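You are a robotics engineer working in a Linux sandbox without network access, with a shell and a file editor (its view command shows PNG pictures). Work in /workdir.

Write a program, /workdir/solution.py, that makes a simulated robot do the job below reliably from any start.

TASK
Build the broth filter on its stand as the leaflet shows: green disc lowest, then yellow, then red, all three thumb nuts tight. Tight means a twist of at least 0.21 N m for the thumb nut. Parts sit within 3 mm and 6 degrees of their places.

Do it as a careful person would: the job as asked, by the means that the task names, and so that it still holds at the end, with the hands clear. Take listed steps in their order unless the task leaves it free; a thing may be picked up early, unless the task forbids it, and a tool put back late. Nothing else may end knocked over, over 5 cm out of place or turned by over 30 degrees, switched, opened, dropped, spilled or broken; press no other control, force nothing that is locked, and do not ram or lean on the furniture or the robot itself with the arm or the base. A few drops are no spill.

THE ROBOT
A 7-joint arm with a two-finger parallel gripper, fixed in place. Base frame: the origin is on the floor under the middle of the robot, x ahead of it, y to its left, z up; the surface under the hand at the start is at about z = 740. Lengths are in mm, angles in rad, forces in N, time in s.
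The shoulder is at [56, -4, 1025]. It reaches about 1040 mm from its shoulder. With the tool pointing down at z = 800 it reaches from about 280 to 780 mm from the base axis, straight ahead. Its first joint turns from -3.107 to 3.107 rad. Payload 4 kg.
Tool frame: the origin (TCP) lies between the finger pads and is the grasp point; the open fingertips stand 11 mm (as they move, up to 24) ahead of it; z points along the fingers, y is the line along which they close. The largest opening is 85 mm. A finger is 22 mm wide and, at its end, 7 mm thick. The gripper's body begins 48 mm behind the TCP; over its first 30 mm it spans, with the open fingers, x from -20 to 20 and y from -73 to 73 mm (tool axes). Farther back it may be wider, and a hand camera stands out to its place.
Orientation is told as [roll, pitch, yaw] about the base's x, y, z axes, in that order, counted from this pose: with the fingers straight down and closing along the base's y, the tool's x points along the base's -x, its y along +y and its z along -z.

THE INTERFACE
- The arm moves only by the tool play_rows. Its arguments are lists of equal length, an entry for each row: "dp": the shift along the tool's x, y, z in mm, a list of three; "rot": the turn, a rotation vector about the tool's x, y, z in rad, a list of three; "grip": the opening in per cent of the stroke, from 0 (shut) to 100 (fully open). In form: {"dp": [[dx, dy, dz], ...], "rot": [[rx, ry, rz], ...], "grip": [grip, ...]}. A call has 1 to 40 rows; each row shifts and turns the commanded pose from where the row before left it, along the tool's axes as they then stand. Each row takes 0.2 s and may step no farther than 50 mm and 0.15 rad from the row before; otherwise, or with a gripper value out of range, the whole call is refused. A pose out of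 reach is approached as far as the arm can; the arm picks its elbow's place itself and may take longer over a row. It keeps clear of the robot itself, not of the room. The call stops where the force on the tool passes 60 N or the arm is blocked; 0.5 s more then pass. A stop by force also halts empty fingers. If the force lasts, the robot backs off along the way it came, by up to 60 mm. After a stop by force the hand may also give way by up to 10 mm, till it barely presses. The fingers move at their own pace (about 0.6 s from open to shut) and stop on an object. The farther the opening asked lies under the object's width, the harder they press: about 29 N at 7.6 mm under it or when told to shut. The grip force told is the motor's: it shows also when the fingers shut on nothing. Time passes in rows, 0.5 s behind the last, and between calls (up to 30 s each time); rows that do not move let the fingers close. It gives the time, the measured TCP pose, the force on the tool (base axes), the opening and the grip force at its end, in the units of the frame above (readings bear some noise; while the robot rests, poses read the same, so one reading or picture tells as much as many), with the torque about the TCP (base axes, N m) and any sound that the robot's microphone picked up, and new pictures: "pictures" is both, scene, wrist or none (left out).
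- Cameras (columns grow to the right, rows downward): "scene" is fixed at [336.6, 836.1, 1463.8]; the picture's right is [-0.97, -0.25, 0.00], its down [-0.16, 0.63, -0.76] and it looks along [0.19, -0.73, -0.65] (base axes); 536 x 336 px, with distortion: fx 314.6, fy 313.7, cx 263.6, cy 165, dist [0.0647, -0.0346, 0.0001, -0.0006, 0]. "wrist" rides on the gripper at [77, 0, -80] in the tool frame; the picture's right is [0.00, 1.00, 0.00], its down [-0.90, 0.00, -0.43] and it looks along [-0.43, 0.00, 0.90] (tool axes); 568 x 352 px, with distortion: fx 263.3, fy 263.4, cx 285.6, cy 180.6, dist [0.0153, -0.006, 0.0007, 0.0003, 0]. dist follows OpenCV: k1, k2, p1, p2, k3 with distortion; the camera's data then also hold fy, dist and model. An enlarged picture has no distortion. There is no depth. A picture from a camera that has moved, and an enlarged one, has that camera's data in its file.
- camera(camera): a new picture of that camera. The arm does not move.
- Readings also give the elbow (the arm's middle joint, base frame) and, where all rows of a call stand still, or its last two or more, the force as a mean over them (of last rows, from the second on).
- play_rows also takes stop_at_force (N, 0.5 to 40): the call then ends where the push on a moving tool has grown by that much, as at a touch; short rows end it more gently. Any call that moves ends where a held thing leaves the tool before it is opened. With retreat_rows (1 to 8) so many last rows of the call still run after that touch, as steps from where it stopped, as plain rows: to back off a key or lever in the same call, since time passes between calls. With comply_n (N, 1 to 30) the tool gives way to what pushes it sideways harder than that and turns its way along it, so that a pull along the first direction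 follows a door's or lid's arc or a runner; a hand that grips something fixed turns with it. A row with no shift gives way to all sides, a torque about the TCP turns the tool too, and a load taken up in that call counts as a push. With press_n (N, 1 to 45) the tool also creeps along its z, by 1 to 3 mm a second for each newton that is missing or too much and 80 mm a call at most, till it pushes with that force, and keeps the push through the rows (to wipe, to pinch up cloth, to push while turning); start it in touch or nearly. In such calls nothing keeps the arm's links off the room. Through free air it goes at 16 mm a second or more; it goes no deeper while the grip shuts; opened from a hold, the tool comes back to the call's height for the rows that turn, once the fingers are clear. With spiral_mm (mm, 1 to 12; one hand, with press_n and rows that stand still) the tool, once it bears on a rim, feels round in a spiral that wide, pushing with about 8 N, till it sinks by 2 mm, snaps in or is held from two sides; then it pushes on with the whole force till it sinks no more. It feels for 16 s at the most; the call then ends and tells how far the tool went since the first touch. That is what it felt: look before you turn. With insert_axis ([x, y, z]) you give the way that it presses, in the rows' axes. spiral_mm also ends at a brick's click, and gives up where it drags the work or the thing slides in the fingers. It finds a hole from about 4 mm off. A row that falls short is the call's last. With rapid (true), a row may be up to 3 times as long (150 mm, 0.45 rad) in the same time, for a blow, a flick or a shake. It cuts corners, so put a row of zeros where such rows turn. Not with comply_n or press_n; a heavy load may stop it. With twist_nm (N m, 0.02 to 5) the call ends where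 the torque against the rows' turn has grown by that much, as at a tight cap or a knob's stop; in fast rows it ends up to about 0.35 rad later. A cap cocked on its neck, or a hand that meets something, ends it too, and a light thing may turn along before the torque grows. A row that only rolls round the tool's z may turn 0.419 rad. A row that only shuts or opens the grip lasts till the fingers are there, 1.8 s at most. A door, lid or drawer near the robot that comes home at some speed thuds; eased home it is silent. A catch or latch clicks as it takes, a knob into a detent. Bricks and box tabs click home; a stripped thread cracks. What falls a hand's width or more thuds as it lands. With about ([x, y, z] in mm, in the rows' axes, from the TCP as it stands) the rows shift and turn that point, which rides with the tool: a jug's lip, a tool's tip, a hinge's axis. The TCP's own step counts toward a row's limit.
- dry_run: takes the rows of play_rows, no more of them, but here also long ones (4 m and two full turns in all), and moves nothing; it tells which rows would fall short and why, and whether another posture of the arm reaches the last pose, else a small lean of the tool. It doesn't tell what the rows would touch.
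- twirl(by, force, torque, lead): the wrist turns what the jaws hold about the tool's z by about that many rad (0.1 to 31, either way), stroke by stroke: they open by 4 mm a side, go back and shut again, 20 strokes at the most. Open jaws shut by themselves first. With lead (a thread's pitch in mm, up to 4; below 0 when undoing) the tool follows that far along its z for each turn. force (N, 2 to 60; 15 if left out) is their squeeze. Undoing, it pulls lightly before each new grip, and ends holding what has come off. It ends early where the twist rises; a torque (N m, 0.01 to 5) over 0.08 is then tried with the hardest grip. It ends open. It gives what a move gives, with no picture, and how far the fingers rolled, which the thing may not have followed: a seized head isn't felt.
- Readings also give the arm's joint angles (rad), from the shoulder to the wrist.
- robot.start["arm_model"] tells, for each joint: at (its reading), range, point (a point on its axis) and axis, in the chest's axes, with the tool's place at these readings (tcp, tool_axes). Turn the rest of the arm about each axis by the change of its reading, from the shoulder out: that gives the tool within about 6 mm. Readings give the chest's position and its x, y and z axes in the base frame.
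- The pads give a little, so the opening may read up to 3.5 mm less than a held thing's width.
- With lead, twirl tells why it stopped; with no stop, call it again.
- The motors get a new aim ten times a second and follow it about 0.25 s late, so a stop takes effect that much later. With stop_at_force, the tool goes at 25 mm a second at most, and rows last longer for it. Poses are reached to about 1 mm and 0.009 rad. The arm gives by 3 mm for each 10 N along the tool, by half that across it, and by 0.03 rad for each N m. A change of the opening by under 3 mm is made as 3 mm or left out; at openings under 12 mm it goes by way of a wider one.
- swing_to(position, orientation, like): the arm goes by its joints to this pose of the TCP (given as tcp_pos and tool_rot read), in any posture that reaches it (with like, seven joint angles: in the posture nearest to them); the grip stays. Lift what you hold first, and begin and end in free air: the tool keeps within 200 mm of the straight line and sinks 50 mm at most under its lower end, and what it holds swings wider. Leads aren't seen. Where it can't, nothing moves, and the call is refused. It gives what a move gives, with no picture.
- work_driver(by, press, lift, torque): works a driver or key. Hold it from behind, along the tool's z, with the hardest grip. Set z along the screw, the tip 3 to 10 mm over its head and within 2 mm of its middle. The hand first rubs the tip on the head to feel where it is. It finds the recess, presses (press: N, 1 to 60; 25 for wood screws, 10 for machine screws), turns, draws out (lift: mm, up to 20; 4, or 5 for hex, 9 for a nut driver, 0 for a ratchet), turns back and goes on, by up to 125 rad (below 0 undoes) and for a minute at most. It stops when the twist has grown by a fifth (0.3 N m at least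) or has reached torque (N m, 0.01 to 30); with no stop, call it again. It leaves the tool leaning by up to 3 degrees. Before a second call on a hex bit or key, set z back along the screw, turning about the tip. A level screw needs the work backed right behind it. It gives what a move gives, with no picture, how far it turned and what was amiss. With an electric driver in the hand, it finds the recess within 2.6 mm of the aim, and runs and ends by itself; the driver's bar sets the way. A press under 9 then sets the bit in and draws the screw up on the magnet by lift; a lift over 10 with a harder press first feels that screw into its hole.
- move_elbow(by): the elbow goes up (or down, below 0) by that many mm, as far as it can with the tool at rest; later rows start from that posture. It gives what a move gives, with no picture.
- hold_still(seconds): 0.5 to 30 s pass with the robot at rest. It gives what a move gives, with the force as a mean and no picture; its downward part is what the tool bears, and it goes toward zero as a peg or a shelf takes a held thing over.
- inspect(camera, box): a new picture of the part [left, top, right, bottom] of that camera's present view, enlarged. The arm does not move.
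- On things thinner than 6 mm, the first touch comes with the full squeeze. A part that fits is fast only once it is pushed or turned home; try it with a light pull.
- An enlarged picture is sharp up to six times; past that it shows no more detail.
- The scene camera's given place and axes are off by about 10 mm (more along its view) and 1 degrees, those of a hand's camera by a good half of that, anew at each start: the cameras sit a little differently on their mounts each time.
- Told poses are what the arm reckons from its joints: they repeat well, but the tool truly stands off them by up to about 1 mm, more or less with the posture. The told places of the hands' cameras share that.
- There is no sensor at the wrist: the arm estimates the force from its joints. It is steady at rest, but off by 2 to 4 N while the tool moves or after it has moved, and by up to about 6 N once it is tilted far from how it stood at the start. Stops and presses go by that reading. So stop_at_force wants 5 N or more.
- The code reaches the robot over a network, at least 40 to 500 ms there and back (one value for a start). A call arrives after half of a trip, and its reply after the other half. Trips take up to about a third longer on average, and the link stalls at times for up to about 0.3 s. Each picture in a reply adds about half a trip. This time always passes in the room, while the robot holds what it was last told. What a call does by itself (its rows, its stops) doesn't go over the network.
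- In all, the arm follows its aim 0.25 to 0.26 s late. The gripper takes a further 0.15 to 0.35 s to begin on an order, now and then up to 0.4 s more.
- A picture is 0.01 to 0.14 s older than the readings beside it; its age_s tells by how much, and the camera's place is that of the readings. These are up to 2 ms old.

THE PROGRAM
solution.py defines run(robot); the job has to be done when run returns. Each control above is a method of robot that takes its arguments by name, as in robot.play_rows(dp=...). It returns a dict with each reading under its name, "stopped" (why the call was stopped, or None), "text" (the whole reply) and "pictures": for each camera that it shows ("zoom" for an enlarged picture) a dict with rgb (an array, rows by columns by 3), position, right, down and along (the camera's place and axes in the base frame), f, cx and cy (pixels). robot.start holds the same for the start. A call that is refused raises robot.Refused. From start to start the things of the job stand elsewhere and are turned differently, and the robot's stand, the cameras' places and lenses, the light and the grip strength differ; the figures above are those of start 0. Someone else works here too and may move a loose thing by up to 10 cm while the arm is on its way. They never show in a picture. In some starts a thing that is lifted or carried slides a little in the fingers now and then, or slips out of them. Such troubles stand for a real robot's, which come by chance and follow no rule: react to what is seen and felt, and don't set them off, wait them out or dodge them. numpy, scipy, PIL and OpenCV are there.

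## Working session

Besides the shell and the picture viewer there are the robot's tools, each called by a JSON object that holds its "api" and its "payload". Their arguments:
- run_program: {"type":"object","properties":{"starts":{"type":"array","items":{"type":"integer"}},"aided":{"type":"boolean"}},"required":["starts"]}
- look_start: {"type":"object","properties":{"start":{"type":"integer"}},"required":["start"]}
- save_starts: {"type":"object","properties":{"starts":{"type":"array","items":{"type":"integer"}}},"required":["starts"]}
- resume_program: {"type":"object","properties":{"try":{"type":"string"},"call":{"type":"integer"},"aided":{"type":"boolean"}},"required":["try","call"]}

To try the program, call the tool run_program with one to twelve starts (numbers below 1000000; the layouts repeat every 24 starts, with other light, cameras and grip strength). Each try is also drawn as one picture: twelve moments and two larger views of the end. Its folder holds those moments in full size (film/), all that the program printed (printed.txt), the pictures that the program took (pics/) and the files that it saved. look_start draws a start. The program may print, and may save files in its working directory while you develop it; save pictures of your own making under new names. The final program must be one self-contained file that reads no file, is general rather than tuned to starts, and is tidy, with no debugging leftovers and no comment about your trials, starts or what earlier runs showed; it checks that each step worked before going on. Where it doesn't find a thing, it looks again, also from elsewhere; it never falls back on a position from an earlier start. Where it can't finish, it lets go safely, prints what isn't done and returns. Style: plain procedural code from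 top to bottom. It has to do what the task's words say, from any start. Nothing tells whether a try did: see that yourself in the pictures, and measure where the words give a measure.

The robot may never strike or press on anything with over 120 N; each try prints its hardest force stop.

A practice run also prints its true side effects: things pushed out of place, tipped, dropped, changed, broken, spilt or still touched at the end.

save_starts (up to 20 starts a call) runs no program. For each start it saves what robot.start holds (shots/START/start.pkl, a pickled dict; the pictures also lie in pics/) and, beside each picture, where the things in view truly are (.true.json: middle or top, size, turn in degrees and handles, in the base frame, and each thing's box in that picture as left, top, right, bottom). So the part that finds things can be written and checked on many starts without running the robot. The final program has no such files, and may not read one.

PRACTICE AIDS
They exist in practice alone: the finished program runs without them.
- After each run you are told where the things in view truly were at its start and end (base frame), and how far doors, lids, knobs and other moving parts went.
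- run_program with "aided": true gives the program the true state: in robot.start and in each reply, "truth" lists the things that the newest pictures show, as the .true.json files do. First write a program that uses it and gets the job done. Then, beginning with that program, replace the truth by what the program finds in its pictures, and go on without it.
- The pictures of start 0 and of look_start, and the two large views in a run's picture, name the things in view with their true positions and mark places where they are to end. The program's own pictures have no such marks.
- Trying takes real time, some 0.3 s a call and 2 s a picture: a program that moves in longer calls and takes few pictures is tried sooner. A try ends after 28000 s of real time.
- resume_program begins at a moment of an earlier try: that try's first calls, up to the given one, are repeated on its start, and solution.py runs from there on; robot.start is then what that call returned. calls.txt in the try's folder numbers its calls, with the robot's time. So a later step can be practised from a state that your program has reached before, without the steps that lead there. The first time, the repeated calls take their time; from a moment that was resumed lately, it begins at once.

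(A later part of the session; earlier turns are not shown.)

```bash
cd /workdir && wc -l src/*.py dev/*.py && cat build.sh
```

```text
   91 src/a_head.py
   73 src/b_parts.py
  231 src/c_arm.py
  211 src/d_see.py
  218 src/e_find.py
  137 src/f_look.py
   92 src/g_grasp.py
  138 src/h_skills.py
   24 src/z_run.py
   40 dev/base0.py
   37 dev/data.py
   35 dev/e1.py
   40 dev/e2.py
   43 dev/e3.py
    8 dev/e4.py
   22 dev/e5.py
   13 dev/e6.py
   12 dev/e7.py
   59 dev/geo1.py
   12 dev/geo2.py
   34 dev/geo3.py
   49 dev/geo4.py
   21 dev/geo5.py
   15 dev/geo6.py
   20 dev/grid.py
   64 dev/hook.py
   12 dev/ortho.py
   20 dev/ov.py
   31 dev/t_find.py
   29 dev/t_rep.py
   16 dev/t_spot.py
 1847 total
#!/bin/bash
# build.sh            -> final solution.py ; build.sh dev [experiment files] -> with hooks
cd /workdir
if [ "$1" = dev ]; then shift; cat src/*.py dev/hook.py "$@" > solution.py; else cat src/*.py > solution.py; fi
python -c "import ast;ast.parse(open('solution.py').read())" && wc -l solution.py
```

```bash
cd /workdir && cat src/a_head.py src/b_parts.py src/c_arm.py
```

```text
"""Builds the broth filter on its stand, in the order of the leaflet.

Lengths are in mm, angles in rad, forces in N. A pose is a 4 x 4 matrix in the base frame.
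A part's own frame lies in the middle of its underside, with z up along its axis.
"""
from types import SimpleNamespace as Record

import cv2
import numpy as np
from scipy.optimize import least_squares
from scipy.spatial import ConvexHull, cKDTree
from scipy.spatial.transform import Rotation

X, Y, Z = np.eye(3)
TABLE = 740.0
ROD_CIRCLE, ROD_TOP, PLATE_TOP, RECESS_FLOOR = 76.0, 268.0, 16.0, 12.0
BLOCK, BLOCK_TOP = (164.0, 124.0), 12.0
RODS = [ROD_CIRCLE * np.array([np.cos(a), np.sin(a), 0.0]) for a in np.radians([0, 120, 240])]
STROKE = 85.0

# All that the program knows at the moment: the arm's readings, the things, what is held.
now = Record()


class Trouble(Exception):
    """A step did not work out."""


# ---------------------------------------------------------------- poses

def unit(v):
    return v / np.maximum(np.linalg.norm(v, axis=-1, keepdims=True), 1e-9)


def wrap(angle):
    return (angle + np.pi) % (2 * np.pi) - np.pi


def shift(v):
    pose = np.eye(4)
    pose[:3, 3] = v
    return pose


def turn(rotvec):
    pose = np.eye(4)
    pose[:3, :3] = cv2.Rodrigues(np.asarray(rotvec, float))[0]
    return pose


def turn_between(a, b):
    """The rotation vector, in the axes of pose a, that turns it into pose b."""
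    return Rotation.from_matrix(a[:3, :3].T @ b[:3, :3]).as_rotvec()


def apply(pose, points):
    return np.asarray(points, float) @ pose[:3, :3].T + pose[:3, 3]


def inverse(pose):
    return np.linalg.inv(pose)


def heading_of(pose):
    return np.arctan2(pose[1, 0], pose[0, 0])


def tilt_of(pose):
    return np.arccos(np.clip(pose[2, 2], -1, 1))


def apart(a, b):
    """The level distance between two poses."""
    return np.linalg.norm(a[:2, 3] - b[:2, 3])


def hand_axes(heading, pitch=0.0):
    """Fingers down and the camera's side toward heading; a pitch over 0 raises that side."""
    return turn(Z * heading) @ turn(X * np.pi) @ turn(Y * pitch)


def between(a, b, shares):
    """Poses on the straight way from a to b."""
    move, rotvec = b[:3, 3] - a[:3, 3], turn_between(a, b)
    return [shift(move * s) @ a @ turn(rotvec * s) for s in shares]


def circle(radius, height, count):
    a = np.arange(count) * 2 * np.pi / count
    return np.stack([radius * np.cos(a), radius * np.sin(a), np.full(count, float(height))], 1)


# ---------------------------------------------------------------- the parts' shapes

def turned(outline, rims, flanks=(), at=(0, 0, 0)):
    """A turned body: its (radius, height) outline, the rims and the flanks that show as edges."""
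    section = np.zeros((1200, 240), np.uint8)
    cv2.fillPoly(section, [np.round(4 * np.array(outline) + [0, 8]).astype(np.int32)], 1)
    section = cv2.erode(section, np.ones((5, 5), np.uint8))
    return Record(outline=np.array(outline, float), rims=rims, flanks=flanks, section=section,
                  at=np.array(at, float))


def tube(inner, outer, low, high):
    return [(inner, low), (outer, low), (outer, high), (inner, high)]


def ears(low, high):
    rims = [(11.5, high - 0.3), (11.5, low + 0.3), (6.2, high), (4.4, high - 1.6)]
    return [turned(tube(4.6, 11.5, low, high - 0.4), rims, at=rod) for rod in RODS]


def shape(bodies, lines=(), filling=()):
    """A part made of turned bodies, with its straight edges and a cloud of surface points."""
    cloud = [np.reshape(filling, (-1, 3))]
    for body in bodies:
        for a, b in zip(body.outline, np.roll(body.outline, -1, 0)):
            for radius, height in np.linspace(a, b, int(np.linalg.norm(b - a) / 9) + 1, endpoint=False):
                if radius > 0.8 * body.outline[:, 0].max():
                    cloud.append(body.at + circle(radius, height, max(6, int(radius * 0.8))))
    cloud = np.vstack(cloud)
    return Record(bodies=bodies, lines=lines, cloud=cloud, height=cloud[:, 2].max(),
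                  radius=np.linalg.norm(cloud[:, :2], axis=1).max())


def arms(height):
    return [rod * share + Z * height for rod in RODS for share in (0.55, 0.65, 0.75)]


PLATE_CORNERS = np.array([[-65.0, -90, 0], [95, -90, 0], [95, 90, 0], [-65, 90, 0]])
DISC = shape([turned([(0, 12), (32, 12), (32, 0), (35, 0), (36, 1.3), (36, 24.7), (35, 26), (32, 26),
                      (32, 13), (0, 13)], [(36, 24.7), (32, 26), (36, 1.3)], [(36, 3, 23)])])
SHAPES = {
    "green": DISC, "yellow": DISC, "red": DISC,
    "sleeve": shape([turned(tube(4.8, 9, 0.4, 84.6), [(9, 84.5), (5.2, 85), (4.4, 84.2), (9, 0.5)],
                            [(9, 3, 82)])]),
    "beaker": shape([turned([(0, 0), (32, 0), (32, 82), (30, 82), (30, 2), (0, 2)],
                            [(32, 81.7), (30.8, 81.7), (32, 0.7)], [(32, 5, 78)])]),
    "ring": shape([turned([(38.5, 0), (41.5, 0), (41.5, 18), (38.5, 18), (36.6, 16), (36.6, 10.5),
                           (32, 10.5), (32, 7.5), (36.6, 7.5), (36.6, 2)],
                          [(41.5, 17.8), (41.5, 0.2), (32, 10.3), (32, 7.7)], [(41.5, 2, 16)])]),
    "washer": shape([turned(tube(4.8, 11, 0.4, 7.6), [(11, 7.5), (11, 0.5), (5.3, 8), (4.45, 7.2)],
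                            [(11, 2, 6)])]),
    "nut": shape([turned(tube(4.5, 13.7, 0, 16), [(13.7, 15.8), (13.7, 0.2), (5.1, 16), (4, 15)],
                         [(13.9, 2, 14)])]),
    "funnel": shape([turned([(5.8, 0), (36, 0), (36, 25), (35, 26), (32, 26), (32, 11), (5.8, 4)],
                            [(36, 25), (31.8, 25.8), (5.8, 4), (36, 0.5)])] + ears(0, 11),
                    filling=arms(10)),
    "hopper": shape([turned([(32, 0), (36, 0), (36, 30), (43, 58), (40, 58), (32, 30)],
                            [(43, 57.8), (40, 58), (36, 0.7)])] + ears(13.5, 25), filling=arms(24)),
    "stand": shape([turned(tube(0, 4, PLATE_TOP, ROD_TOP), [(3, ROD_TOP), (4, ROD_TOP - 1.6)],
                           [(4, 60, ROD_TOP - 3)], at=rod) for rod in RODS]
                   + [turned(tube(33.5, 36, RECESS_FLOOR, PLATE_TOP), [(33.5, PLATE_TOP)])],
                   lines=[(a + Z * h, b + Z * h) for a, b in zip(PLATE_CORNERS, np.roll(PLATE_CORNERS, -1, 0))
                          for h in (0, PLATE_TOP)],
                   filling=[(x, y, PLATE_TOP) for x in np.linspace(-65, 95, 15) for y in np.linspace(-90, 90, 17)]),
    "block": shape([], filling=[(x, y, BLOCK_TOP) for x in np.linspace(-0.5, 0.5, 24) * BLOCK[0]
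                                for y in np.linspace(-0.5, 0.5, 18) * BLOCK[1]]),
    "rod tips": shape([turned(tube(0, 4, ROD_TOP - 20, ROD_TOP), [(3, ROD_TOP), (4, ROD_TOP - 1.6)],
                              [(4, ROD_TOP - 16, ROD_TOP - 3)] * 2, at=rod) for rod in RODS]),
}
NEEDED = {"stand": 1, "sleeve": 3, "beaker": 1, "funnel": 1, "ring": 4, "green": 1, "yellow": 1, "red": 1,
          "hopper": 1, "washer": 3, "nut": 3}


# ---------------------------------------------------------------- the arm

def note(reply):
    """Keeps the readings of a reply."""
    now.pose = shift(reply["tcp_pos"])
    now.pose[:3, :3] = Rotation.from_euler("xyz", reply["tool_rot"]).as_matrix() @ np.diag([-1.0, 1, -1])
    now.force = np.array(reply["contact_force"])
    now.gap = reply["finger_gap"]
    now.joints = np.array(reply["joint angles"])
    return reply


def learn_arm(start):
    """Takes the lengths of the arm's links from its model."""
    model = start["arm_model"]
    point = np.array(model["point"]) + start["chest position"]
    now.shoulder = np.array([point[0, 0], point[0, 1], point[1, 2]])
    now.upper, now.fore = np.linalg.norm(point[3] - point[1]), np.linalg.norm(point[5] - point[3])
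    now.wrist = np.linalg.norm(np.array(model["tcp"]) + start["chest position"] - point[5])


def posture(pose):
    """The joint angles for a tool pose with the elbow up, or None where it is too near a limit."""
    wrist = pose[:3, 3] - now.wrist * pose[:3, 2] - now.shoulder
    span = np.linalg.norm(wrist)
    cosine = (span ** 2 - now.upper ** 2 - now.fore ** 2) / (2 * now.upper * now.fore)
    if not np.cos(2.42) < cosine < np.cos(0.3):
        return None
    q1, q4 = np.arctan2(wrist[1], wrist[0]), np.arccos(cosine)
    q2 = np.arccos(wrist[2] / span) - np.arctan2(now.fore * np.sin(q4), now.upper + now.fore * cosine)
    m = (turn(Z * q1) @ turn(Y * (q2 + q4))).T @ pose @ turn(Z * np.pi)
    q5, q6, q7 = -np.arctan2(m[1, 2], m[0, 2]), np.arccos(m[2, 2]), -np.arctan2(m[2, 1], -m[2, 0])
    if q2 < -0.3 or abs(q1) > 2.2 or abs(q5) > 1.7 or not 0.35 < q6 < 1.98 or abs(q7) > 2.8:
        return None
    return np.array([q1, q2, 0, q4, q5, q6, q7])


def arm_at(q):
    """The elbow's place and the tool's pose for joint angles."""
    elbow = (shift(now.shoulder) @ turn(Z * q[0]) @ turn(Y * q[1]) @ shift(Z * now.upper) @ turn(-Z * q[2]))
    tool = (elbow @ turn(Y * q[3]) @ shift(Z * now.fore) @ turn(-Z * q[4]) @ turn(Y * q[5])
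            @ turn(-Z * (q[6] + np.pi)) @ shift(Z * now.wrist))
    return elbow[:3, 3], tool


def tip_reach(gap):
    """How far the fingertips stand ahead of the TCP at an opening."""
    return np.sqrt(57.2 ** 2 - (gap / 2 - 5.2) ** 2) - 32.9


def finger_boxes(gap):
    """The fingers as boxes in the tool frame: (low corner, high corner)."""
    tip, half = tip_reach(gap), gap / 2
    boxes = [((-11, half, tip - 40), (11, half + 7, tip)),
             ((-9, half, tip - 40), (9, half + 12.5, tip - 6)),
             ((-18, max(half - 12, 0), tip - 60), (18, half + 30, tip - 40)),
             ((-18, 0, -105), (18, 60 + 13 * gap / STROKE, tip - 60))]
    boxes += [((a[0], -b[1], a[2]), (b[0], -a[1], b[2])) for a, b in boxes]
    return np.array(boxes, float)


# The palm, the camera on its bracket, the housing behind it and the plug box on the far side.
HAND_BOXES = np.array([((-22, -40, -100), (22, 40, -48)), ((37, -14, -130), (98, 14, -81)),
                       ((35, -47, -168), (82, 47, -135)), ((-54, -19, -125), (-30, 19, -84))], float)


def hand_corners(gap):
    boxes = np.vstack([finger_boxes(gap), HAND_BOXES])
    corners = [np.stack([boxes[:, i, 0], boxes[:, j, 1], boxes[:, k, 2]], 1)
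               for i in (0, 1) for j in (0, 1) for k in (0, 1)]
    return np.vstack(corners + [circle(46, -now.wrist, 8)])


def obstacles(leaving_out=()):
    """Surface points of all known things that stand still."""
    clouds = [apply(t.pose, SHAPES[t.kind].cloud) for t in now.things
              if t is not now.held and not any(t is other for other in leaving_out)]
    return np.vstack(clouds + [np.zeros(3)])


def segment_distance(points, a, b):
    share = np.clip((points - a) @ (b - a) / ((b - a) @ (b - a)), 0, 1)
    return np.linalg.norm(points - a - share[:, None] * (b - a), axis=1).min()


def clearance(pose, gap, points, q=None, load=None):
    """How near the hand, its load (points in the tool frame) and the arm come to points."""
    local = apply(inverse(pose), points)
    room = min(60, segment_distance(local, -Z * 110, -Z * 250) - 39,
               segment_distance(local, -Z * 260, -Z * now.wrist) - 48)
    near = local[np.linalg.norm(local + Z * 40, axis=1) < 220]
    boxes = np.vstack([finger_boxes(gap), HAND_BOXES])
    if load is not None:
        boxes = np.vstack([boxes, [(load.min(0), load.max(0))]])
    if len(near):
        outside = np.maximum(boxes[:, 0] - near[:, None], near[:, None] - boxes[:, 1])
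        room = min(room, np.sqrt((np.maximum(outside, 0) ** 2).sum(2).min()))
    if q is not None:
        elbow = arm_at(q)[0]
        room = min(room, segment_distance(points, elbow, apply(pose, -Z * now.wrist)) - 65,
                   segment_distance(points, now.shoulder, elbow) - 70)
    return room


def overhang(pose, gap):
    """How far the hand stands out over the area that the things span, toward walls and leaflet."""
    corners = apply(pose, hand_corners(gap))[:, :2]
    return max(0.0, (corners @ now.area[:, :2].T + now.area[:, 2]).max())


def play(poses, **options):
    """Runs the tool through poses. Returns why it was stopped, or None."""
    for first in range(0, len(poses), 40):
        path = [now.pose] + poses[first:first + 40]
        steps = list(zip(path, path[1:]))
        reply = note(now.robot.play_rows(
            dp=[(a[:3, :3].T @ (b[:3, 3] - a[:3, 3])).tolist() for a, b in steps],
            rot=[turn_between(a, b).tolist() for a, b in steps], grip=[now.grip] * len(steps), **options))
        if reply["stopped"]:
            return reply["stopped"]
    return None


def paced(way, step):
    """Rows along a list of poses, at most step apart and eased in and out."""
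    lengths = [max(np.linalg.norm(b[:3, 3] - a[:3, 3]) / step, np.linalg.norm(turn_between(a, b)) / 0.13, 1e-6)
               for a, b in zip(way, way[1:])]
    marks = np.r_[0, np.cumsum(lengths)]
    count = int(np.ceil(marks[-1])) + (1 if marks[-1] > 1 else 0)
    speeds = np.ones(count)
    speeds[[0, -1]] = 0.5
    rows = []
    for mark in np.cumsum(speeds) / speeds.sum() * marks[-1]:
        i = min(np.searchsorted(marks, mark), len(lengths)) - 1
        rows += between(way[i], way[i + 1], [(mark - marks[i]) / lengths[i]])
    return rows


def move(pose, step=30.0, **options):
    """Goes straight to a pose. Returns why it was stopped, or None."""
    return play(paced([now.pose, pose], step), **options)


def settle(pose, within=0.45):
    """Repeats a short move till the joints, which stick a little, stand close to the pose."""
    for _ in range(4):
        stopped = move(pose, 12.0)
        if stopped or (apart(now.pose, pose) < within and abs(now.pose[2, 3] - pose[2, 3]) < 0.8):
            return stopped
    return None


def set_gap(gap):
    now.grip = float(np.clip(gap / STROKE * 100, 0, 100))
    note(now.robot.play_rows(dp=[[0, 0, 0]], rot=[[0, 0, 0]], grip=[now.grip]))


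def raised(pose, height):
    """The pose lifted to a height, and drawn toward the robot as far as its reach asks."""
    inward = unit((now.shoulder - pose[:3, 3]) * [1, 1, 0])
    for pull in (0, 20, -20, 40, -40, 70, -70, 100, 140, 180, 230):
        lifted = shift(Z * max(0, height - pose[2, 3]) + inward * pull) @ pose
        if posture(lifted) is not None:
            return lifted
    return None


def joint_way(a, b):
    """Poses between two reachable ones, as the joints turn evenly."""
    qa, qb = posture(a), posture(b)
    count = int(np.abs(qb - qa).max() / 0.12 + apart(a, b) / 40) + 2
    return [arm_at(q)[1] for q in np.linspace(qa, qb, count)]


def load_points():
    return None if now.held is None else apply(now.in_hand, SHAPES[now.held.kind].cloud)


def way_to(goal):
    """The lowest way to a pose that keeps clear of the things."""
    start, points, load = now.pose, obstacles(), load_points()
    gap = max(now.gap, now.grip * STROKE / 100)
    wanted = min([28.0] + [clearance(p, gap, points, posture(p), load) - 3 for p in (start, goal)])
    allowed = max(overhang(start, gap), overhang(goal, gap), 60) + 10
    best = (-np.inf, None)
    lowest = max(min(start[2, 3], goal[2, 3]), TABLE + 190 if apart(start, goal) > 70 else 0)
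    for height in np.arange(lowest, max(start[2, 3], goal[2, 3], 1150) + 45, 45):
        for pull in (0, 90):
            a, b = (raised(shift(unit((now.shoulder - p[:3, 3]) * [1, 1, 0]) * pull) @ p, height)
                    for p in (start, goal))
            if a is None or b is None:
                continue
            way = between(start, a, np.linspace(0, 1, 10)) + joint_way(a, b) + between(b, goal, np.linspace(0, 1, 10))
            spare = np.inf
            for i, pose in enumerate(way):
                ends = min(np.linalg.norm(pose[:3, 3] - p[:3, 3]) for p in (start, goal))
                spare = min(spare, clearance(pose, gap, points, posture(pose), load) - min(28, wanted + ends / 6),
                            (allowed - overhang(pose, gap)) / 4,
                            pose[2, 3] - min(start[2, 3], goal[2, 3], TABLE + 170) + 12)
                if spare < best[0]:
                    break
            if spare >= 0:
                return way
            if spare > best[0]:
                best = (spare, way)
    if best[0] < -15:
        raise Trouble("there is no clear way for the arm")
    return best[1]


def travel(goal):
    """Goes to a pose round or over the things, and puts the elbow back up."""
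    stopped = play(paced(way_to(goal), 42.0))
    if not stopped and abs(now.joints[2]) > 0.45:
        stopped = swing(goal)
    if not stopped and (np.linalg.norm(now.pose[:3, 3] - goal[:3, 3]) > 6
                        or np.linalg.norm(turn_between(now.pose, goal)) > 0.05):
        stopped = swing(goal)
    if stopped:
        raise Trouble(f"the arm was stopped on its way ({stopped})")


def swing(pose):
    angles = Rotation.from_matrix(pose[:3, :3] @ np.diag([-1.0, 1, -1])).as_euler("xyz")
    try:
        return note(now.robot.swing_to(position=pose[:3, 3].tolist(), orientation=angles.tolist(),
                                       like=posture(pose).tolist()))["stopped"]
    except now.robot.Refused:
        return None
```

```bash
cd /workdir && cat src/d_see.py src/e_find.py
```

```text
# ---------------------------------------------------------------- pictures and edge fitting

CAMERA = shift([77, 0, -80]) @ turn(-Y * 0.4423) @ turn(Z * np.pi / 2)


def view_of(picture):
    """An undistorted picture with its camera's data."""
    focal = np.array([picture["f"], picture.get("fy", picture["f"])])
    centre = np.array([picture["cx"], picture["cy"]]) - 0.5
    rgb = np.asarray(picture["rgb"])
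    if picture.get("dist") is not None:
        lens = np.array([[focal[0], 0, centre[0]], [0, focal[1], centre[1]], [0, 0, 1]])
        maps = cv2.initUndistortRectifyMap(lens, np.array(picture["dist"], float), None, lens,
                                           rgb.shape[1::-1], cv2.CV_32FC1)
        rgb = cv2.remap(rgb, *maps, cv2.INTER_LINEAR, borderMode=cv2.BORDER_REPLICATE)
    told = shift(picture["position"])
    told[:3, :3] = Rotation.from_matrix(np.array([picture[k] for k in ("right", "down", "along")]).T).as_matrix()
    covers = [(t.kind, now.pose @ now.in_hand if t is now.held else t.pose) for t in now.things
              if t is now.held or t.seat is not None]
    return Record(rgb=rgb, tone=np.log(rgb.astype(np.float32) + 20), focal=focal, centre=centre, told=told,
                  tool=now.pose, gap=now.gap, covers=covers)


def eye_of(view):
    """The true pose of a view's camera."""
    return view.told @ now.mount


def project(view, points):
    local = apply(inverse(eye_of(view)), points)
    return local[..., :2] / np.maximum(local[..., 2:], 1) * view.focal + view.centre


def sample(image, pixels):
    flat = pixels.reshape(len(pixels), -1, 2).astype(np.float32)
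    values = cv2.remap(image, flat, None, cv2.INTER_LINEAR, borderMode=cv2.BORDER_REPLICATE)
    return values.reshape(pixels.shape[:-1] + image.shape[2:])


def photo():
    return view_of(now.robot.camera(camera="wrist")["pictures"]["wrist"])


def close_up(points, margin):
    """An enlarged picture of the points, with a margin in mm around them."""
    rows, columns = now.lens.rgb.shape[:2]
    local = apply(inverse(now.pose @ CAMERA @ now.mount), points)
    local = local[local[:, 2] > 30]
    if len(local) == 0:
        return photo()
    pixels = local[:, :2] / local[:, 2:] * now.lens.focal + now.lens.centre
    low, high = pixels.min(0), pixels.max(0)
    half = np.maximum((high - low) / 2 + margin * now.lens.focal / local[:, 2].min(), [45, 28])
    box = np.r_[np.maximum((low + high) / 2 - half, 0), np.minimum((low + high) / 2 + half, [columns, rows])]
    if min(box[2:] - box[:2]) < 20:
        return photo()
    return view_of(now.robot.inspect(camera="wrist", box=[int(b) for b in box])["pictures"]["zoom"])


def in_sight(view, points):
    """Which points lie within the picture and are not behind a finger."""
    pixels = project(view, points)
    seen = np.all((pixels > 3) & (pixels < np.array(view.rgb.shape[1::-1]) - 4), axis=-1)
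    to_tool = inverse(view.tool)
    eye = apply(to_tool, eye_of(view)[:3, 3])
    rays = apply(to_tool, points) - eye + 1e-9
    for low, high in finger_boxes(view.gap)[[0, 1, 2, 4, 5, 6]]:
        a, b = (low - now.doubt - eye) / rays, (high + now.doubt - eye) / rays
        seen &= np.minimum(a, b).max(-1) > np.minimum(np.maximum(a, b).min(-1), 1)
    return seen


def is_hidden(points, eye, part):
    """Which points lie behind a part as seen from eye, all in the part's frame."""
    hidden = np.zeros(len(points), bool)
    rays = unit(eye - points)
    for body in part.bodies:
        (_, low), (radius, high) = body.outline.min(0), body.outline.max(0)
        middle, reach = body.at + Z * (low + high) / 2, np.hypot(radius, (high - low) / 2)
        nearest = ((middle - points) * rays).sum(1)
        close = (np.linalg.norm(points + nearest[:, None] * rays - middle, axis=1) < reach) & (nearest > -reach)
        depths = np.maximum(nearest[close, None] - reach, 0.6) + np.arange(0, 2 * reach, 1.2)
        way = points[close, None] + rays[close, None] * depths[..., None] - body.at
        column = np.minimum(4 * np.linalg.norm(way[..., :2], axis=-1), 239)
        row = np.clip(4 * way[..., 2] + 8, 0, 1199)
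        hidden[close] |= body.section[np.round(row).astype(int), np.round(column).astype(int)].any(1)
    return hidden


def edges_of(kind, pose, view):
    """Points on the edges of a part that a view shows, and the edges' directions, in the part's frame."""
    part = SHAPES[kind]
    eye = apply(inverse(pose), eye_of(view)[:3, 3])
    points, tangents = [], []
    for body in part.bodies:
        for radius, height in body.rims:
            rim = circle(radius, height, int(16 + 1.8 * radius))
            points.append(body.at + rim)
            tangents.append(unit(np.cross(Z, rim)))
        toward = (eye - body.at) * [1, 1, 0]
        for radius, low, high in body.flanks:
            cosine = radius / max(np.linalg.norm(toward), 1e-9)
            for side in (-1, 1) if cosine < 0.8 else ():
                out = radius * apply(turn(Z * side * np.arccos(cosine)), unit(toward))
                heights = np.linspace(low, high, int(2 + min(22, (high - low) / 2.5)))
                points.append(body.at + out + heights[:, None] * Z)
                tangents.append(np.tile(Z, (len(heights), 1)))
    for a, b in part.lines:
        if a[2] > 0 or np.cross(b - a, Z) @ (eye - a) > 0:
            points.append(np.linspace(a, b, 32)[1:-1])
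            tangents.append(np.tile(unit(b - a), (30, 1)))
    points, tangents = np.vstack(points), np.vstack(tangents)
    seen = in_sight(view, apply(pose, points))
    points, tangents = points[seen], tangents[seen]
    others = [(k, p) for k, p in view.covers if k != kind or np.linalg.norm(p[:3, 3] - pose[:3, 3]) > 16]
    for other, other_pose in [(kind, pose)] + others:
        into = inverse(other_pose) @ pose
        seen = ~is_hidden(apply(into, points), apply(into, eye), SHAPES[other])
        points, tangents = points[seen], tangents[seen]
    return points, tangents


def across_edges(view, points, tangents):
    """Directions across edges as a view sees them, and the size of a pixel there."""
    rays = points - eye_of(view)[:3, 3]
    return unit(np.cross(tangents, rays)), np.median(rays @ eye_of(view)[:3, 2]) / view.focal[0]


def edge_scores(view, kind, pose, trials, blur):
    """How well a part's edges lie on the picture's for each of some trial poses near a pose."""
    points, tangents = edges_of(kind, pose, view)
    if len(points) < 12:
        return np.zeros(len(trials))
    keep = slice(None, None, len(points) // 220 + 1)
    points, tangents = points[keep], tangents[keep]
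    pixel = across_edges(view, apply(pose, points), tangents @ pose[:3, :3].T)[1]
    sigma = max(1.0, blur / pixel)
    tone = cv2.GaussianBlur(view.tone, (0, 0), sigma)
    slopes = [cv2.Sobel(tone, cv2.CV_32F, dx, 1 - dx, ksize=1) * sigma for dx in (1, 0)]
    world = points @ trials[:, :3, :3].transpose(0, 2, 1) + trials[:, None, :3, 3]
    pixels = project(view, world)
    along = unit(project(view, world + 0.1 * tangents @ trials[:, :3, :3].transpose(0, 2, 1)) - pixels)
    du, dv = (sample(slope, pixels) for slope in slopes)
    crossing = np.sqrt(((du * along[..., 1:] - dv * along[..., :1]) ** 2).mean(-1))
    lengthwise = np.sqrt(((du * along[..., :1] + dv * along[..., 1:]) ** 2).mean(-1))
    return (np.maximum(crossing - lengthwise, 0) / (crossing + 0.05)).mean(1)


def best_shift(view, kind, pose, reach, axes=(X, Y)):
    """The pose, shifted along two axes by up to reach, at which a part's edges fit best."""
    step = max(0.5, reach / 14)
    while True:
        grid = np.arange(-np.ceil(reach / step), np.ceil(reach / step) + 1) * step
        trials = np.array([shift(a * axes[0] + b * axes[1]) @ pose for a in grid for b in grid])
        pose = trials[edge_scores(view, kind, pose, trials, 0.55 * step).argmax()]
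        if step <= 0.5:
            return pose
        reach, step = 1.5 * step, max(0.5, step / 2.5)


def edge_offsets(view, kind, pose, window):
    """For points on a part's edges: the way across, how far off the picture's edge is, and a weight."""
    points, tangents = edges_of(kind, pose, view)
    if len(points) < 12:
        return np.zeros((0, 3)), np.zeros((0, 3)), np.zeros(0), np.zeros(0)
    points, tangents = apply(pose, points), tangents @ pose[:3, :3].T
    across, pixel = across_edges(view, points, tangents)
    window = max(window, 1.5 * pixel)
    steps = np.arange(-np.ceil(4 * window / pixel) - 2, np.ceil(4 * window / pixel) + 3) * pixel / 2
    grid = (points[:, None, None] + across[:, None, None] * steps[:, None, None]
            + tangents[:, None, None] * (np.arange(-2, 3) * 1.2 * pixel)[:, None])
    profile = sample(cv2.GaussianBlur(view.tone, (0, 0), 0.9), project(view, grid)).mean(2)
    slope = np.sqrt(((profile[:, 2:] - profile[:, :-2]) ** 2).mean(-1))
    left, middle, right = slope[:, :-2], slope[:, 1:-1], slope[:, 2:]
    peaks = np.where((middle >= left) & (middle > right), middle, 0)
    pick = (np.sqrt(peaks) * np.exp(-0.5 * (steps[2:-2] / window) ** 2)).argmax(1)
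    left, middle, right, peak = (a[np.arange(len(pick)), pick] for a in (left, middle, right, peaks))
    offsets = steps[2:-2][pick] + pixel / 4 * np.clip((left - right) / np.minimum(left - 2 * middle + right, -1e-9), -1, 1)
    weights = peak ** 2 / (peak ** 2 + 0.015 ** 2) / (1 + (offsets / (0.6 * window)) ** 2) ** 2
    return points, across, offsets, weights


def fit(views, kind, pose, freedom, frame=None, mount_freedom=None):
    """Draws a part's pose onto the edges in views. Returns it and the share of its edges that fit.

    freedom tells how far it may plausibly shift along and turn about the axes of frame.
    With mount_freedom, the camera's place on the hand is corrected as well.
    """
    frame = shift(pose[:3, 3]) if frame is None else frame
    scale = np.r_[freedom, np.zeros(6) if mount_freedom is None else mount_freedom]
    total = np.zeros(12)
    for window in (1.2, 0.9, 0.6, 0.45, 0.35, 0.35):
        normal, target, shares = np.eye(12), -total, []
        for view in views:
            points, across, offsets, weights = edge_offsets(view, kind, pose, window)
            rows = []
            for sign, axes in ((1, frame), (-1, eye_of(view))):
                way = across @ axes[:3, :3]
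                rows += [sign * way, sign * np.cross(apply(inverse(axes), points), way)]
            rows = np.hstack(rows) * scale / 0.6
            normal += rows.T @ (rows * weights[:, None])
            target = target + rows.T @ (offsets / 0.6 * weights)
            shares.append(weights.mean() if len(weights) else 0.0)
        step = np.linalg.solve(normal, target)
        total += step
        step = step * scale
        pose = frame @ shift(step[:3]) @ turn(step[3:6]) @ inverse(frame) @ pose
        now.mount = now.mount @ shift(step[6:9]) @ turn(step[9:])
    return pose, float(np.mean(shares))



# ---------------------------------------------------------------- finding things

# Colours as log ratios of red to green and of green to blue, with the table's grey at zero.
HUES = {"red": (0.75, 0.03), "green": (-0.44, 0.37), "yellow": (0.16, 0.68), "blue": (-0.57, -0.41),
        "wood": (0.24, 0.37), "grey": (0.0, 0.02)}


def layers_of(view):
    """A picture's lightness and its likeness to each colour, and where the fingers leave it free."""
    rows, columns = view.rgb.shape[:2]
    pixels = np.stack(np.meshgrid(np.arange(1.5, columns, 4), np.arange(1.5, rows, 4)), -1)
    rays = np.dstack([(pixels - view.centre) / view.focal, np.ones(pixels.shape[:2])])
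    free = cv2.resize(in_sight(view, apply(eye_of(view), 400 * rays)).astype(np.float32), (columns, rows))
    tone = np.log(cv2.GaussianBlur(view.rgb.astype(np.float32), (0, 0), 0.6) + 6)
    tone -= np.median(tone[free > 0.5][::7], axis=0)
    hue = cv2.GaussianBlur(tone[..., :2] - tone[..., 1:], (0, 0), 0.7)
    layers = {name: np.exp(-((hue - np.float32(at)) ** 2).sum(-1) / (2 * 0.17 ** 2)) for name, at in HUES.items()}
    layers["light"] = np.clip(tone.mean(-1), -2.2, 0.7)
    layers["plate"] = layers["grey"] * np.clip(2 - np.abs(layers["light"] + 0.68) / 0.2, 0, 1)
    return layers, free


def chart_of(views, middle, reach, step):
    """A square map round a place, onto which the views are laid at any height."""
    ticks = np.arange(-reach, reach + step, step)
    return Record(views=views, layers=[layers_of(view) for view in views], step=step, laid={},
                  places=np.stack(np.meshgrid(middle[0] + ticks, middle[1] + ticks), -1))


def laid(chart, layer, height):
    """The sum of the views' layers on the level plane at a height, and how many views see each place."""
    if (layer, height) not in chart.laid:
        (x, y), total = chart.places[0, 0], 0
        plane = np.array([[chart.step, 0, x], [0, chart.step, y], [0, 0, TABLE + height], [0, 0, 1]])
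        for view, (layers, free) in zip(chart.views, chart.layers):
            lens = np.array([[view.focal[0], 0, view.centre[0]], [0, view.focal[1], view.centre[1]], [0, 0, 1]])
            total = total + cv2.warpPerspective(
                np.dstack([layers[layer] * free, free]), lens @ inverse(eye_of(view))[:3] @ plane,
                chart.places.shape[:2], flags=cv2.INTER_LINEAR | cv2.WARP_INVERSE_MAP)
        chart.laid[layer, height] = total
    return chart.laid[layer, height]


def offsets_of(chart, reach):
    """The offsets from a stencil's middle, as complex numbers."""
    ticks = np.arange(-np.ceil(reach / chart.step) - 1, np.ceil(reach / chart.step) + 2) * chart.step
    return ticks[None, :] + 1j * ticks[:, None]


def mean_under(chart, layer, height, stencil):
    """For each place, a layer's mean under a stencil; not a number where too little of it is seen."""
    sums = laid(chart, layer, height)
    stencil = (stencil / stencil.sum()).astype(np.float32)
    total = cv2.filter2D(sums, -1, stencil, borderType=cv2.BORDER_CONSTANT)
    covered = cv2.filter2D(np.minimum(sums[..., 1], 1), -1, stencil, borderType=cv2.BORDER_CONSTANT)
    return np.where(covered > 0.7, total[..., 0] / np.maximum(total[..., 1], 0.1), np.nan)


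def band(chart, layer, height, inner, outer, lobes=0, phase=0.0):
    """A layer's mean between two radii round each place, or in so many lobes of that band."""
    at = offsets_of(chart, outer)
    stencil = np.clip(np.minimum(np.abs(at) - inner + (inner == 0) * 9, outer - np.abs(at)) / chart.step + 0.5, 0, 1)
    return mean_under(chart, layer, height, stencil * (1 + np.cos(lobes * np.angle(at) - phase)) ** 2)


def rim(chart, height, radius):
    """How much of a circle round each place shows as an edge."""
    sums = laid(chart, "light", height)
    light = sums[..., 0] / np.maximum(sums[..., 1], 0.1)
    slope = (cv2.Sobel(light, -1, 1, 0) + 1j * cv2.Sobel(light, -1, 0, 1)) / 8
    edge = slope ** 2 / (np.abs(slope) ** 2 + 0.03 ** 2)
    at = offsets_of(chart, radius + 4)
    stencil = np.exp(-0.5 * ((np.abs(at) - radius) / chart.step) ** 2)
    stencil = stencil * np.exp(2j * np.angle(at)) / stencil.sum()
    return cv2.filter2D(edge.real, -1, stencil.real) + cv2.filter2D(edge.imag, -1, stencil.imag)


def three_ears(chart, ear):
    """From a map of single ears: the weakest of three round each place, and the heading of one."""
    headings, scores = np.radians(np.arange(0, 120, 2)), []
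    ear = cv2.dilate(np.nan_to_num(ear, nan=0).astype(np.float32), np.ones((3, 3), np.uint8))
    for heading in headings:
        steps = np.round(apply(turn(Z * heading), RODS) / chart.step).astype(int)
        scores.append(np.min([np.roll(ear, (-y, -x), (0, 1)) for x, y, _ in steps], axis=0))
    return np.max(scores, axis=0), headings[np.argmax(scores, axis=0)]


def oblong(chart, layer, height, length, width):
    """How well a rectangle of a layer stands out round each place, and the heading of its length."""
    at, scores = offsets_of(chart, np.hypot(length, width) / 2 + 30), []
    headings = np.radians(np.arange(0, 180, 6))
    for heading in headings:
        local = at * np.exp(-1j * heading)
        outside = np.maximum(np.abs(local.real) - length / 2, np.abs(local.imag) - width / 2)
        inner = np.minimum(mean_under(chart, layer, height, outside < 0),
                           mean_under(chart, layer, height, (outside < 0) & (outside > -16)))
        scores.append(inner - mean_under(chart, layer, height, (outside > 0) & (outside < 20)))
    scores = np.nan_to_num(scores, nan=-1)
    return scores.max(0), headings[scores.argmax(0)]


def likeness(chart, kind, floor):
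    """For each place, how much it looks like a part standing at height floor (1 is clearly), and its heading."""
    def mean(layer, height, inner, outer):
        return band(chart, layer, floor + height, inner, outer)

    def stands_out(height, inner, outer, sign):
        """The least contrast, to any side, of a small part against what lies round it."""
        sides = [band(chart, "light", floor + height / 2, outer + 5, outer + 10, 1, phase) for phase in np.arange(4) * np.pi / 2]
        return np.sort(sign * (mean("light", height, inner, outer) - np.array(sides)), axis=0)[1]

    heading = np.zeros(chart.places.shape[:2])
    if kind in ("green", "yellow", "red"):
        signs = [(mean(kind, 24, 31, 37) - mean(kind, 13, 0, 20)) / 0.35, mean("grey", 13, 0, 16) / 0.4]
    elif kind == "ring":
        wall = mean("light", 12, 33, 41)
        signs = [(mean("light", 2, 0, 20) - wall) / 0.45, (mean("light", 9, 52, 60) - wall) / 0.45,
                 mean("grey", 12, 33, 41) / 0.5]
    elif kind == "hopper":
        ear, heading = three_ears(chart, mean("blue", 24, 6, 11))
        signs = [mean("blue", 50, 33, 43) / 0.5, ear / 0.35]
    elif kind == "funnel":
        top = mean("light", 11, 6.5, 10.5)
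        ear, heading = three_ears(chart, top - np.maximum(mean("light", 10, 0, 3.5), mean("light", 4, 16, 21)))
        signs = [ear / 0.2, (mean("light", 18, 8, 35) - mean("light", 5, 44, 60)) / 0.2]
    elif kind == "beaker":
        inside = mean("light", 82, 20, 27)
        signs = [rim(chart, floor + 82, 29.5) / 0.45, (mean("light", 82, 29, 33) - inside) / 0.12,
                 mean("grey", 82, 0, 36) / 0.6, (inside + 1.4) / 0.4]
    elif kind == "sleeve":
        top = mean("light", 85, 6, 8.5)
        signs = [(top - mean("light", 85, 0, 3)) / 0.6, (top + 0.9) / 0.4]
    elif kind == "washer":
        signs = [stands_out(8, 6.5, 10, 1) / 0.2, (mean("light", 8, 6.5, 10) - mean("light", 7, 0, 3)) / 0.4,
                 mean("grey", 8, 0, 9) / 0.45]
    elif kind == "nut":
        signs = [(mean("light", 16, 7, 11) - mean("light", 15, 0, 3)) / 0.3, stands_out(14, 0, 13, -1) / 0.35,
                 mean("grey", 14, 6, 11) / 0.4]
    elif kind == "stand":
        signs, heading = oblong(chart, "plate", floor + PLATE_TOP, 160, 180)
        signs = [signs / 0.4]
    else:
        signs, heading = oblong(chart, "wood", floor + BLOCK_TOP, *BLOCK)
        signs = [signs / 0.4]
    signs = np.nan_to_num(signs, nan=0)
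    return np.minimum(signs.min(0), 1.3) * (0.8 + 0.1 * np.clip(signs[0], 0, 4)), heading


def candidates(chart, kind, floor=0.0, least=0.5):
    """The likeliest places of a kind of part, best first, as (likeness, pose)."""
    score, heading = likeness(chart, kind, floor)
    size = 2 * int((18 if kind in ("washer", "nut", "sleeve") else 50) / chart.step) + 1
    score = score.astype(np.float32)
    peaks = np.nonzero((score >= cv2.dilate(score, np.ones((size, size), np.uint8))) & (score > least))
    found = [(score[at], shift([*chart.places[at], TABLE + floor]) @ turn(Z * heading[at])) for at in zip(*peaks)]
    return sorted(found, key=lambda one: -one[0])


def best_views(views, kind, pose, count):
    """Those views that show most of a part, nearest first."""
    cloud = apply(pose, SHAPES[kind].cloud)
    worth = [in_sight(view, cloud).mean() ** 3 * view.focal[0] / np.linalg.norm(eye_of(view)[:3, 3] - pose[:3, 3])
             for view in views]
    return [views[i] for i in np.argsort(worth)[::-1][:count] if worth[i] > 0.3 * max(worth)]


def fit_standing(views, kind, pose, reach):
    """The pose of a part that stands upright within reach of a pose, and how well its edges fit."""
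    spin = 0.1 if kind in ("funnel", "hopper", "stand") else 0
    if kind != "stand" or reach < 8:
        pose = best_shift(views[0], kind, pose, reach)
    for blur in (2.5, 1.0) if spin else ():
        trials = np.array([pose @ shift([x * blur, y * blur, 0]) @ turn(Z * a * blur / 70)
                           for x in range(-4, 5) for y in range(-4, 5) for a in range(-4, 5)])
        pose = trials[sum(edge_scores(view, kind, pose, trials, 0.7 * blur) for view in views).argmax()]
    return fit(views, kind, pose, [3, 3, 0.2, 0, 0, spin])


def is_taken(pose, radius, others):
    """Whether a round part at a pose would lie within one of some other things."""
    for other in others:
        local = apply(inverse(other.pose), pose[:3, 3])
        if other.kind == "block":
            inside = np.all(np.abs(local[:2]) < np.array(BLOCK) / 2 + radius * 0.3) and local[2] < BLOCK_TOP / 2
        else:
            part = SHAPES[other.kind]
            inside = (np.linalg.norm(part.cloud[:, :2] - local[:2], axis=1).min() < 0.75 * radius
                      or any(np.linalg.norm((local - b.at)[:2]) < b.outline[:, 0].max() for b in part.bodies))
        if inside:
            return True
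    return False


def spot(chart, kind, known, count):
    """Up to count things of a kind that a chart shows besides the known ones."""
    block = [thing for thing in known if thing.kind == "block"]
    found = []
    for floor in (0.0, BLOCK_TOP) if block and kind in ("sleeve", "washer", "nut") else (0.0,):
        enough = len(found) + count + 4
        for score, pose in candidates(chart, kind, floor):
            on_block = is_taken(shift(-Z * floor) @ pose, 0, block)
            if (not 250 < np.linalg.norm(pose[:2, 3]) < 980 or (floor > 0 and not on_block)
                    or is_taken(pose, SHAPES[kind].radius if kind in ("sleeve", "washer", "nut") else 30, known)):
                continue
            guesses = [pose @ turn(Z * half) @ shift(-X * 15) for half in (0, np.pi)] if kind == "stand" else [pose]
            for guess in guesses:
                views = best_views(chart.views, kind, guess, 3)
                guess, quality = fit_standing(views, kind, guess, 2 * chart.step + 2) if kind != "block" else (guess, 1)
                found.append(Record(kind=kind, pose=guess, seat=None, worth=score * quality, score=score, quality=quality))
            if len(found) >= enough:
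                break
    chosen = []
    for thing in sorted(found, key=lambda thing: -thing.worth):
        if len(chosen) < count and thing.worth > 0.33 and not is_taken(thing.pose, 14, chosen):
            chosen.append(thing)
    return chosen
```

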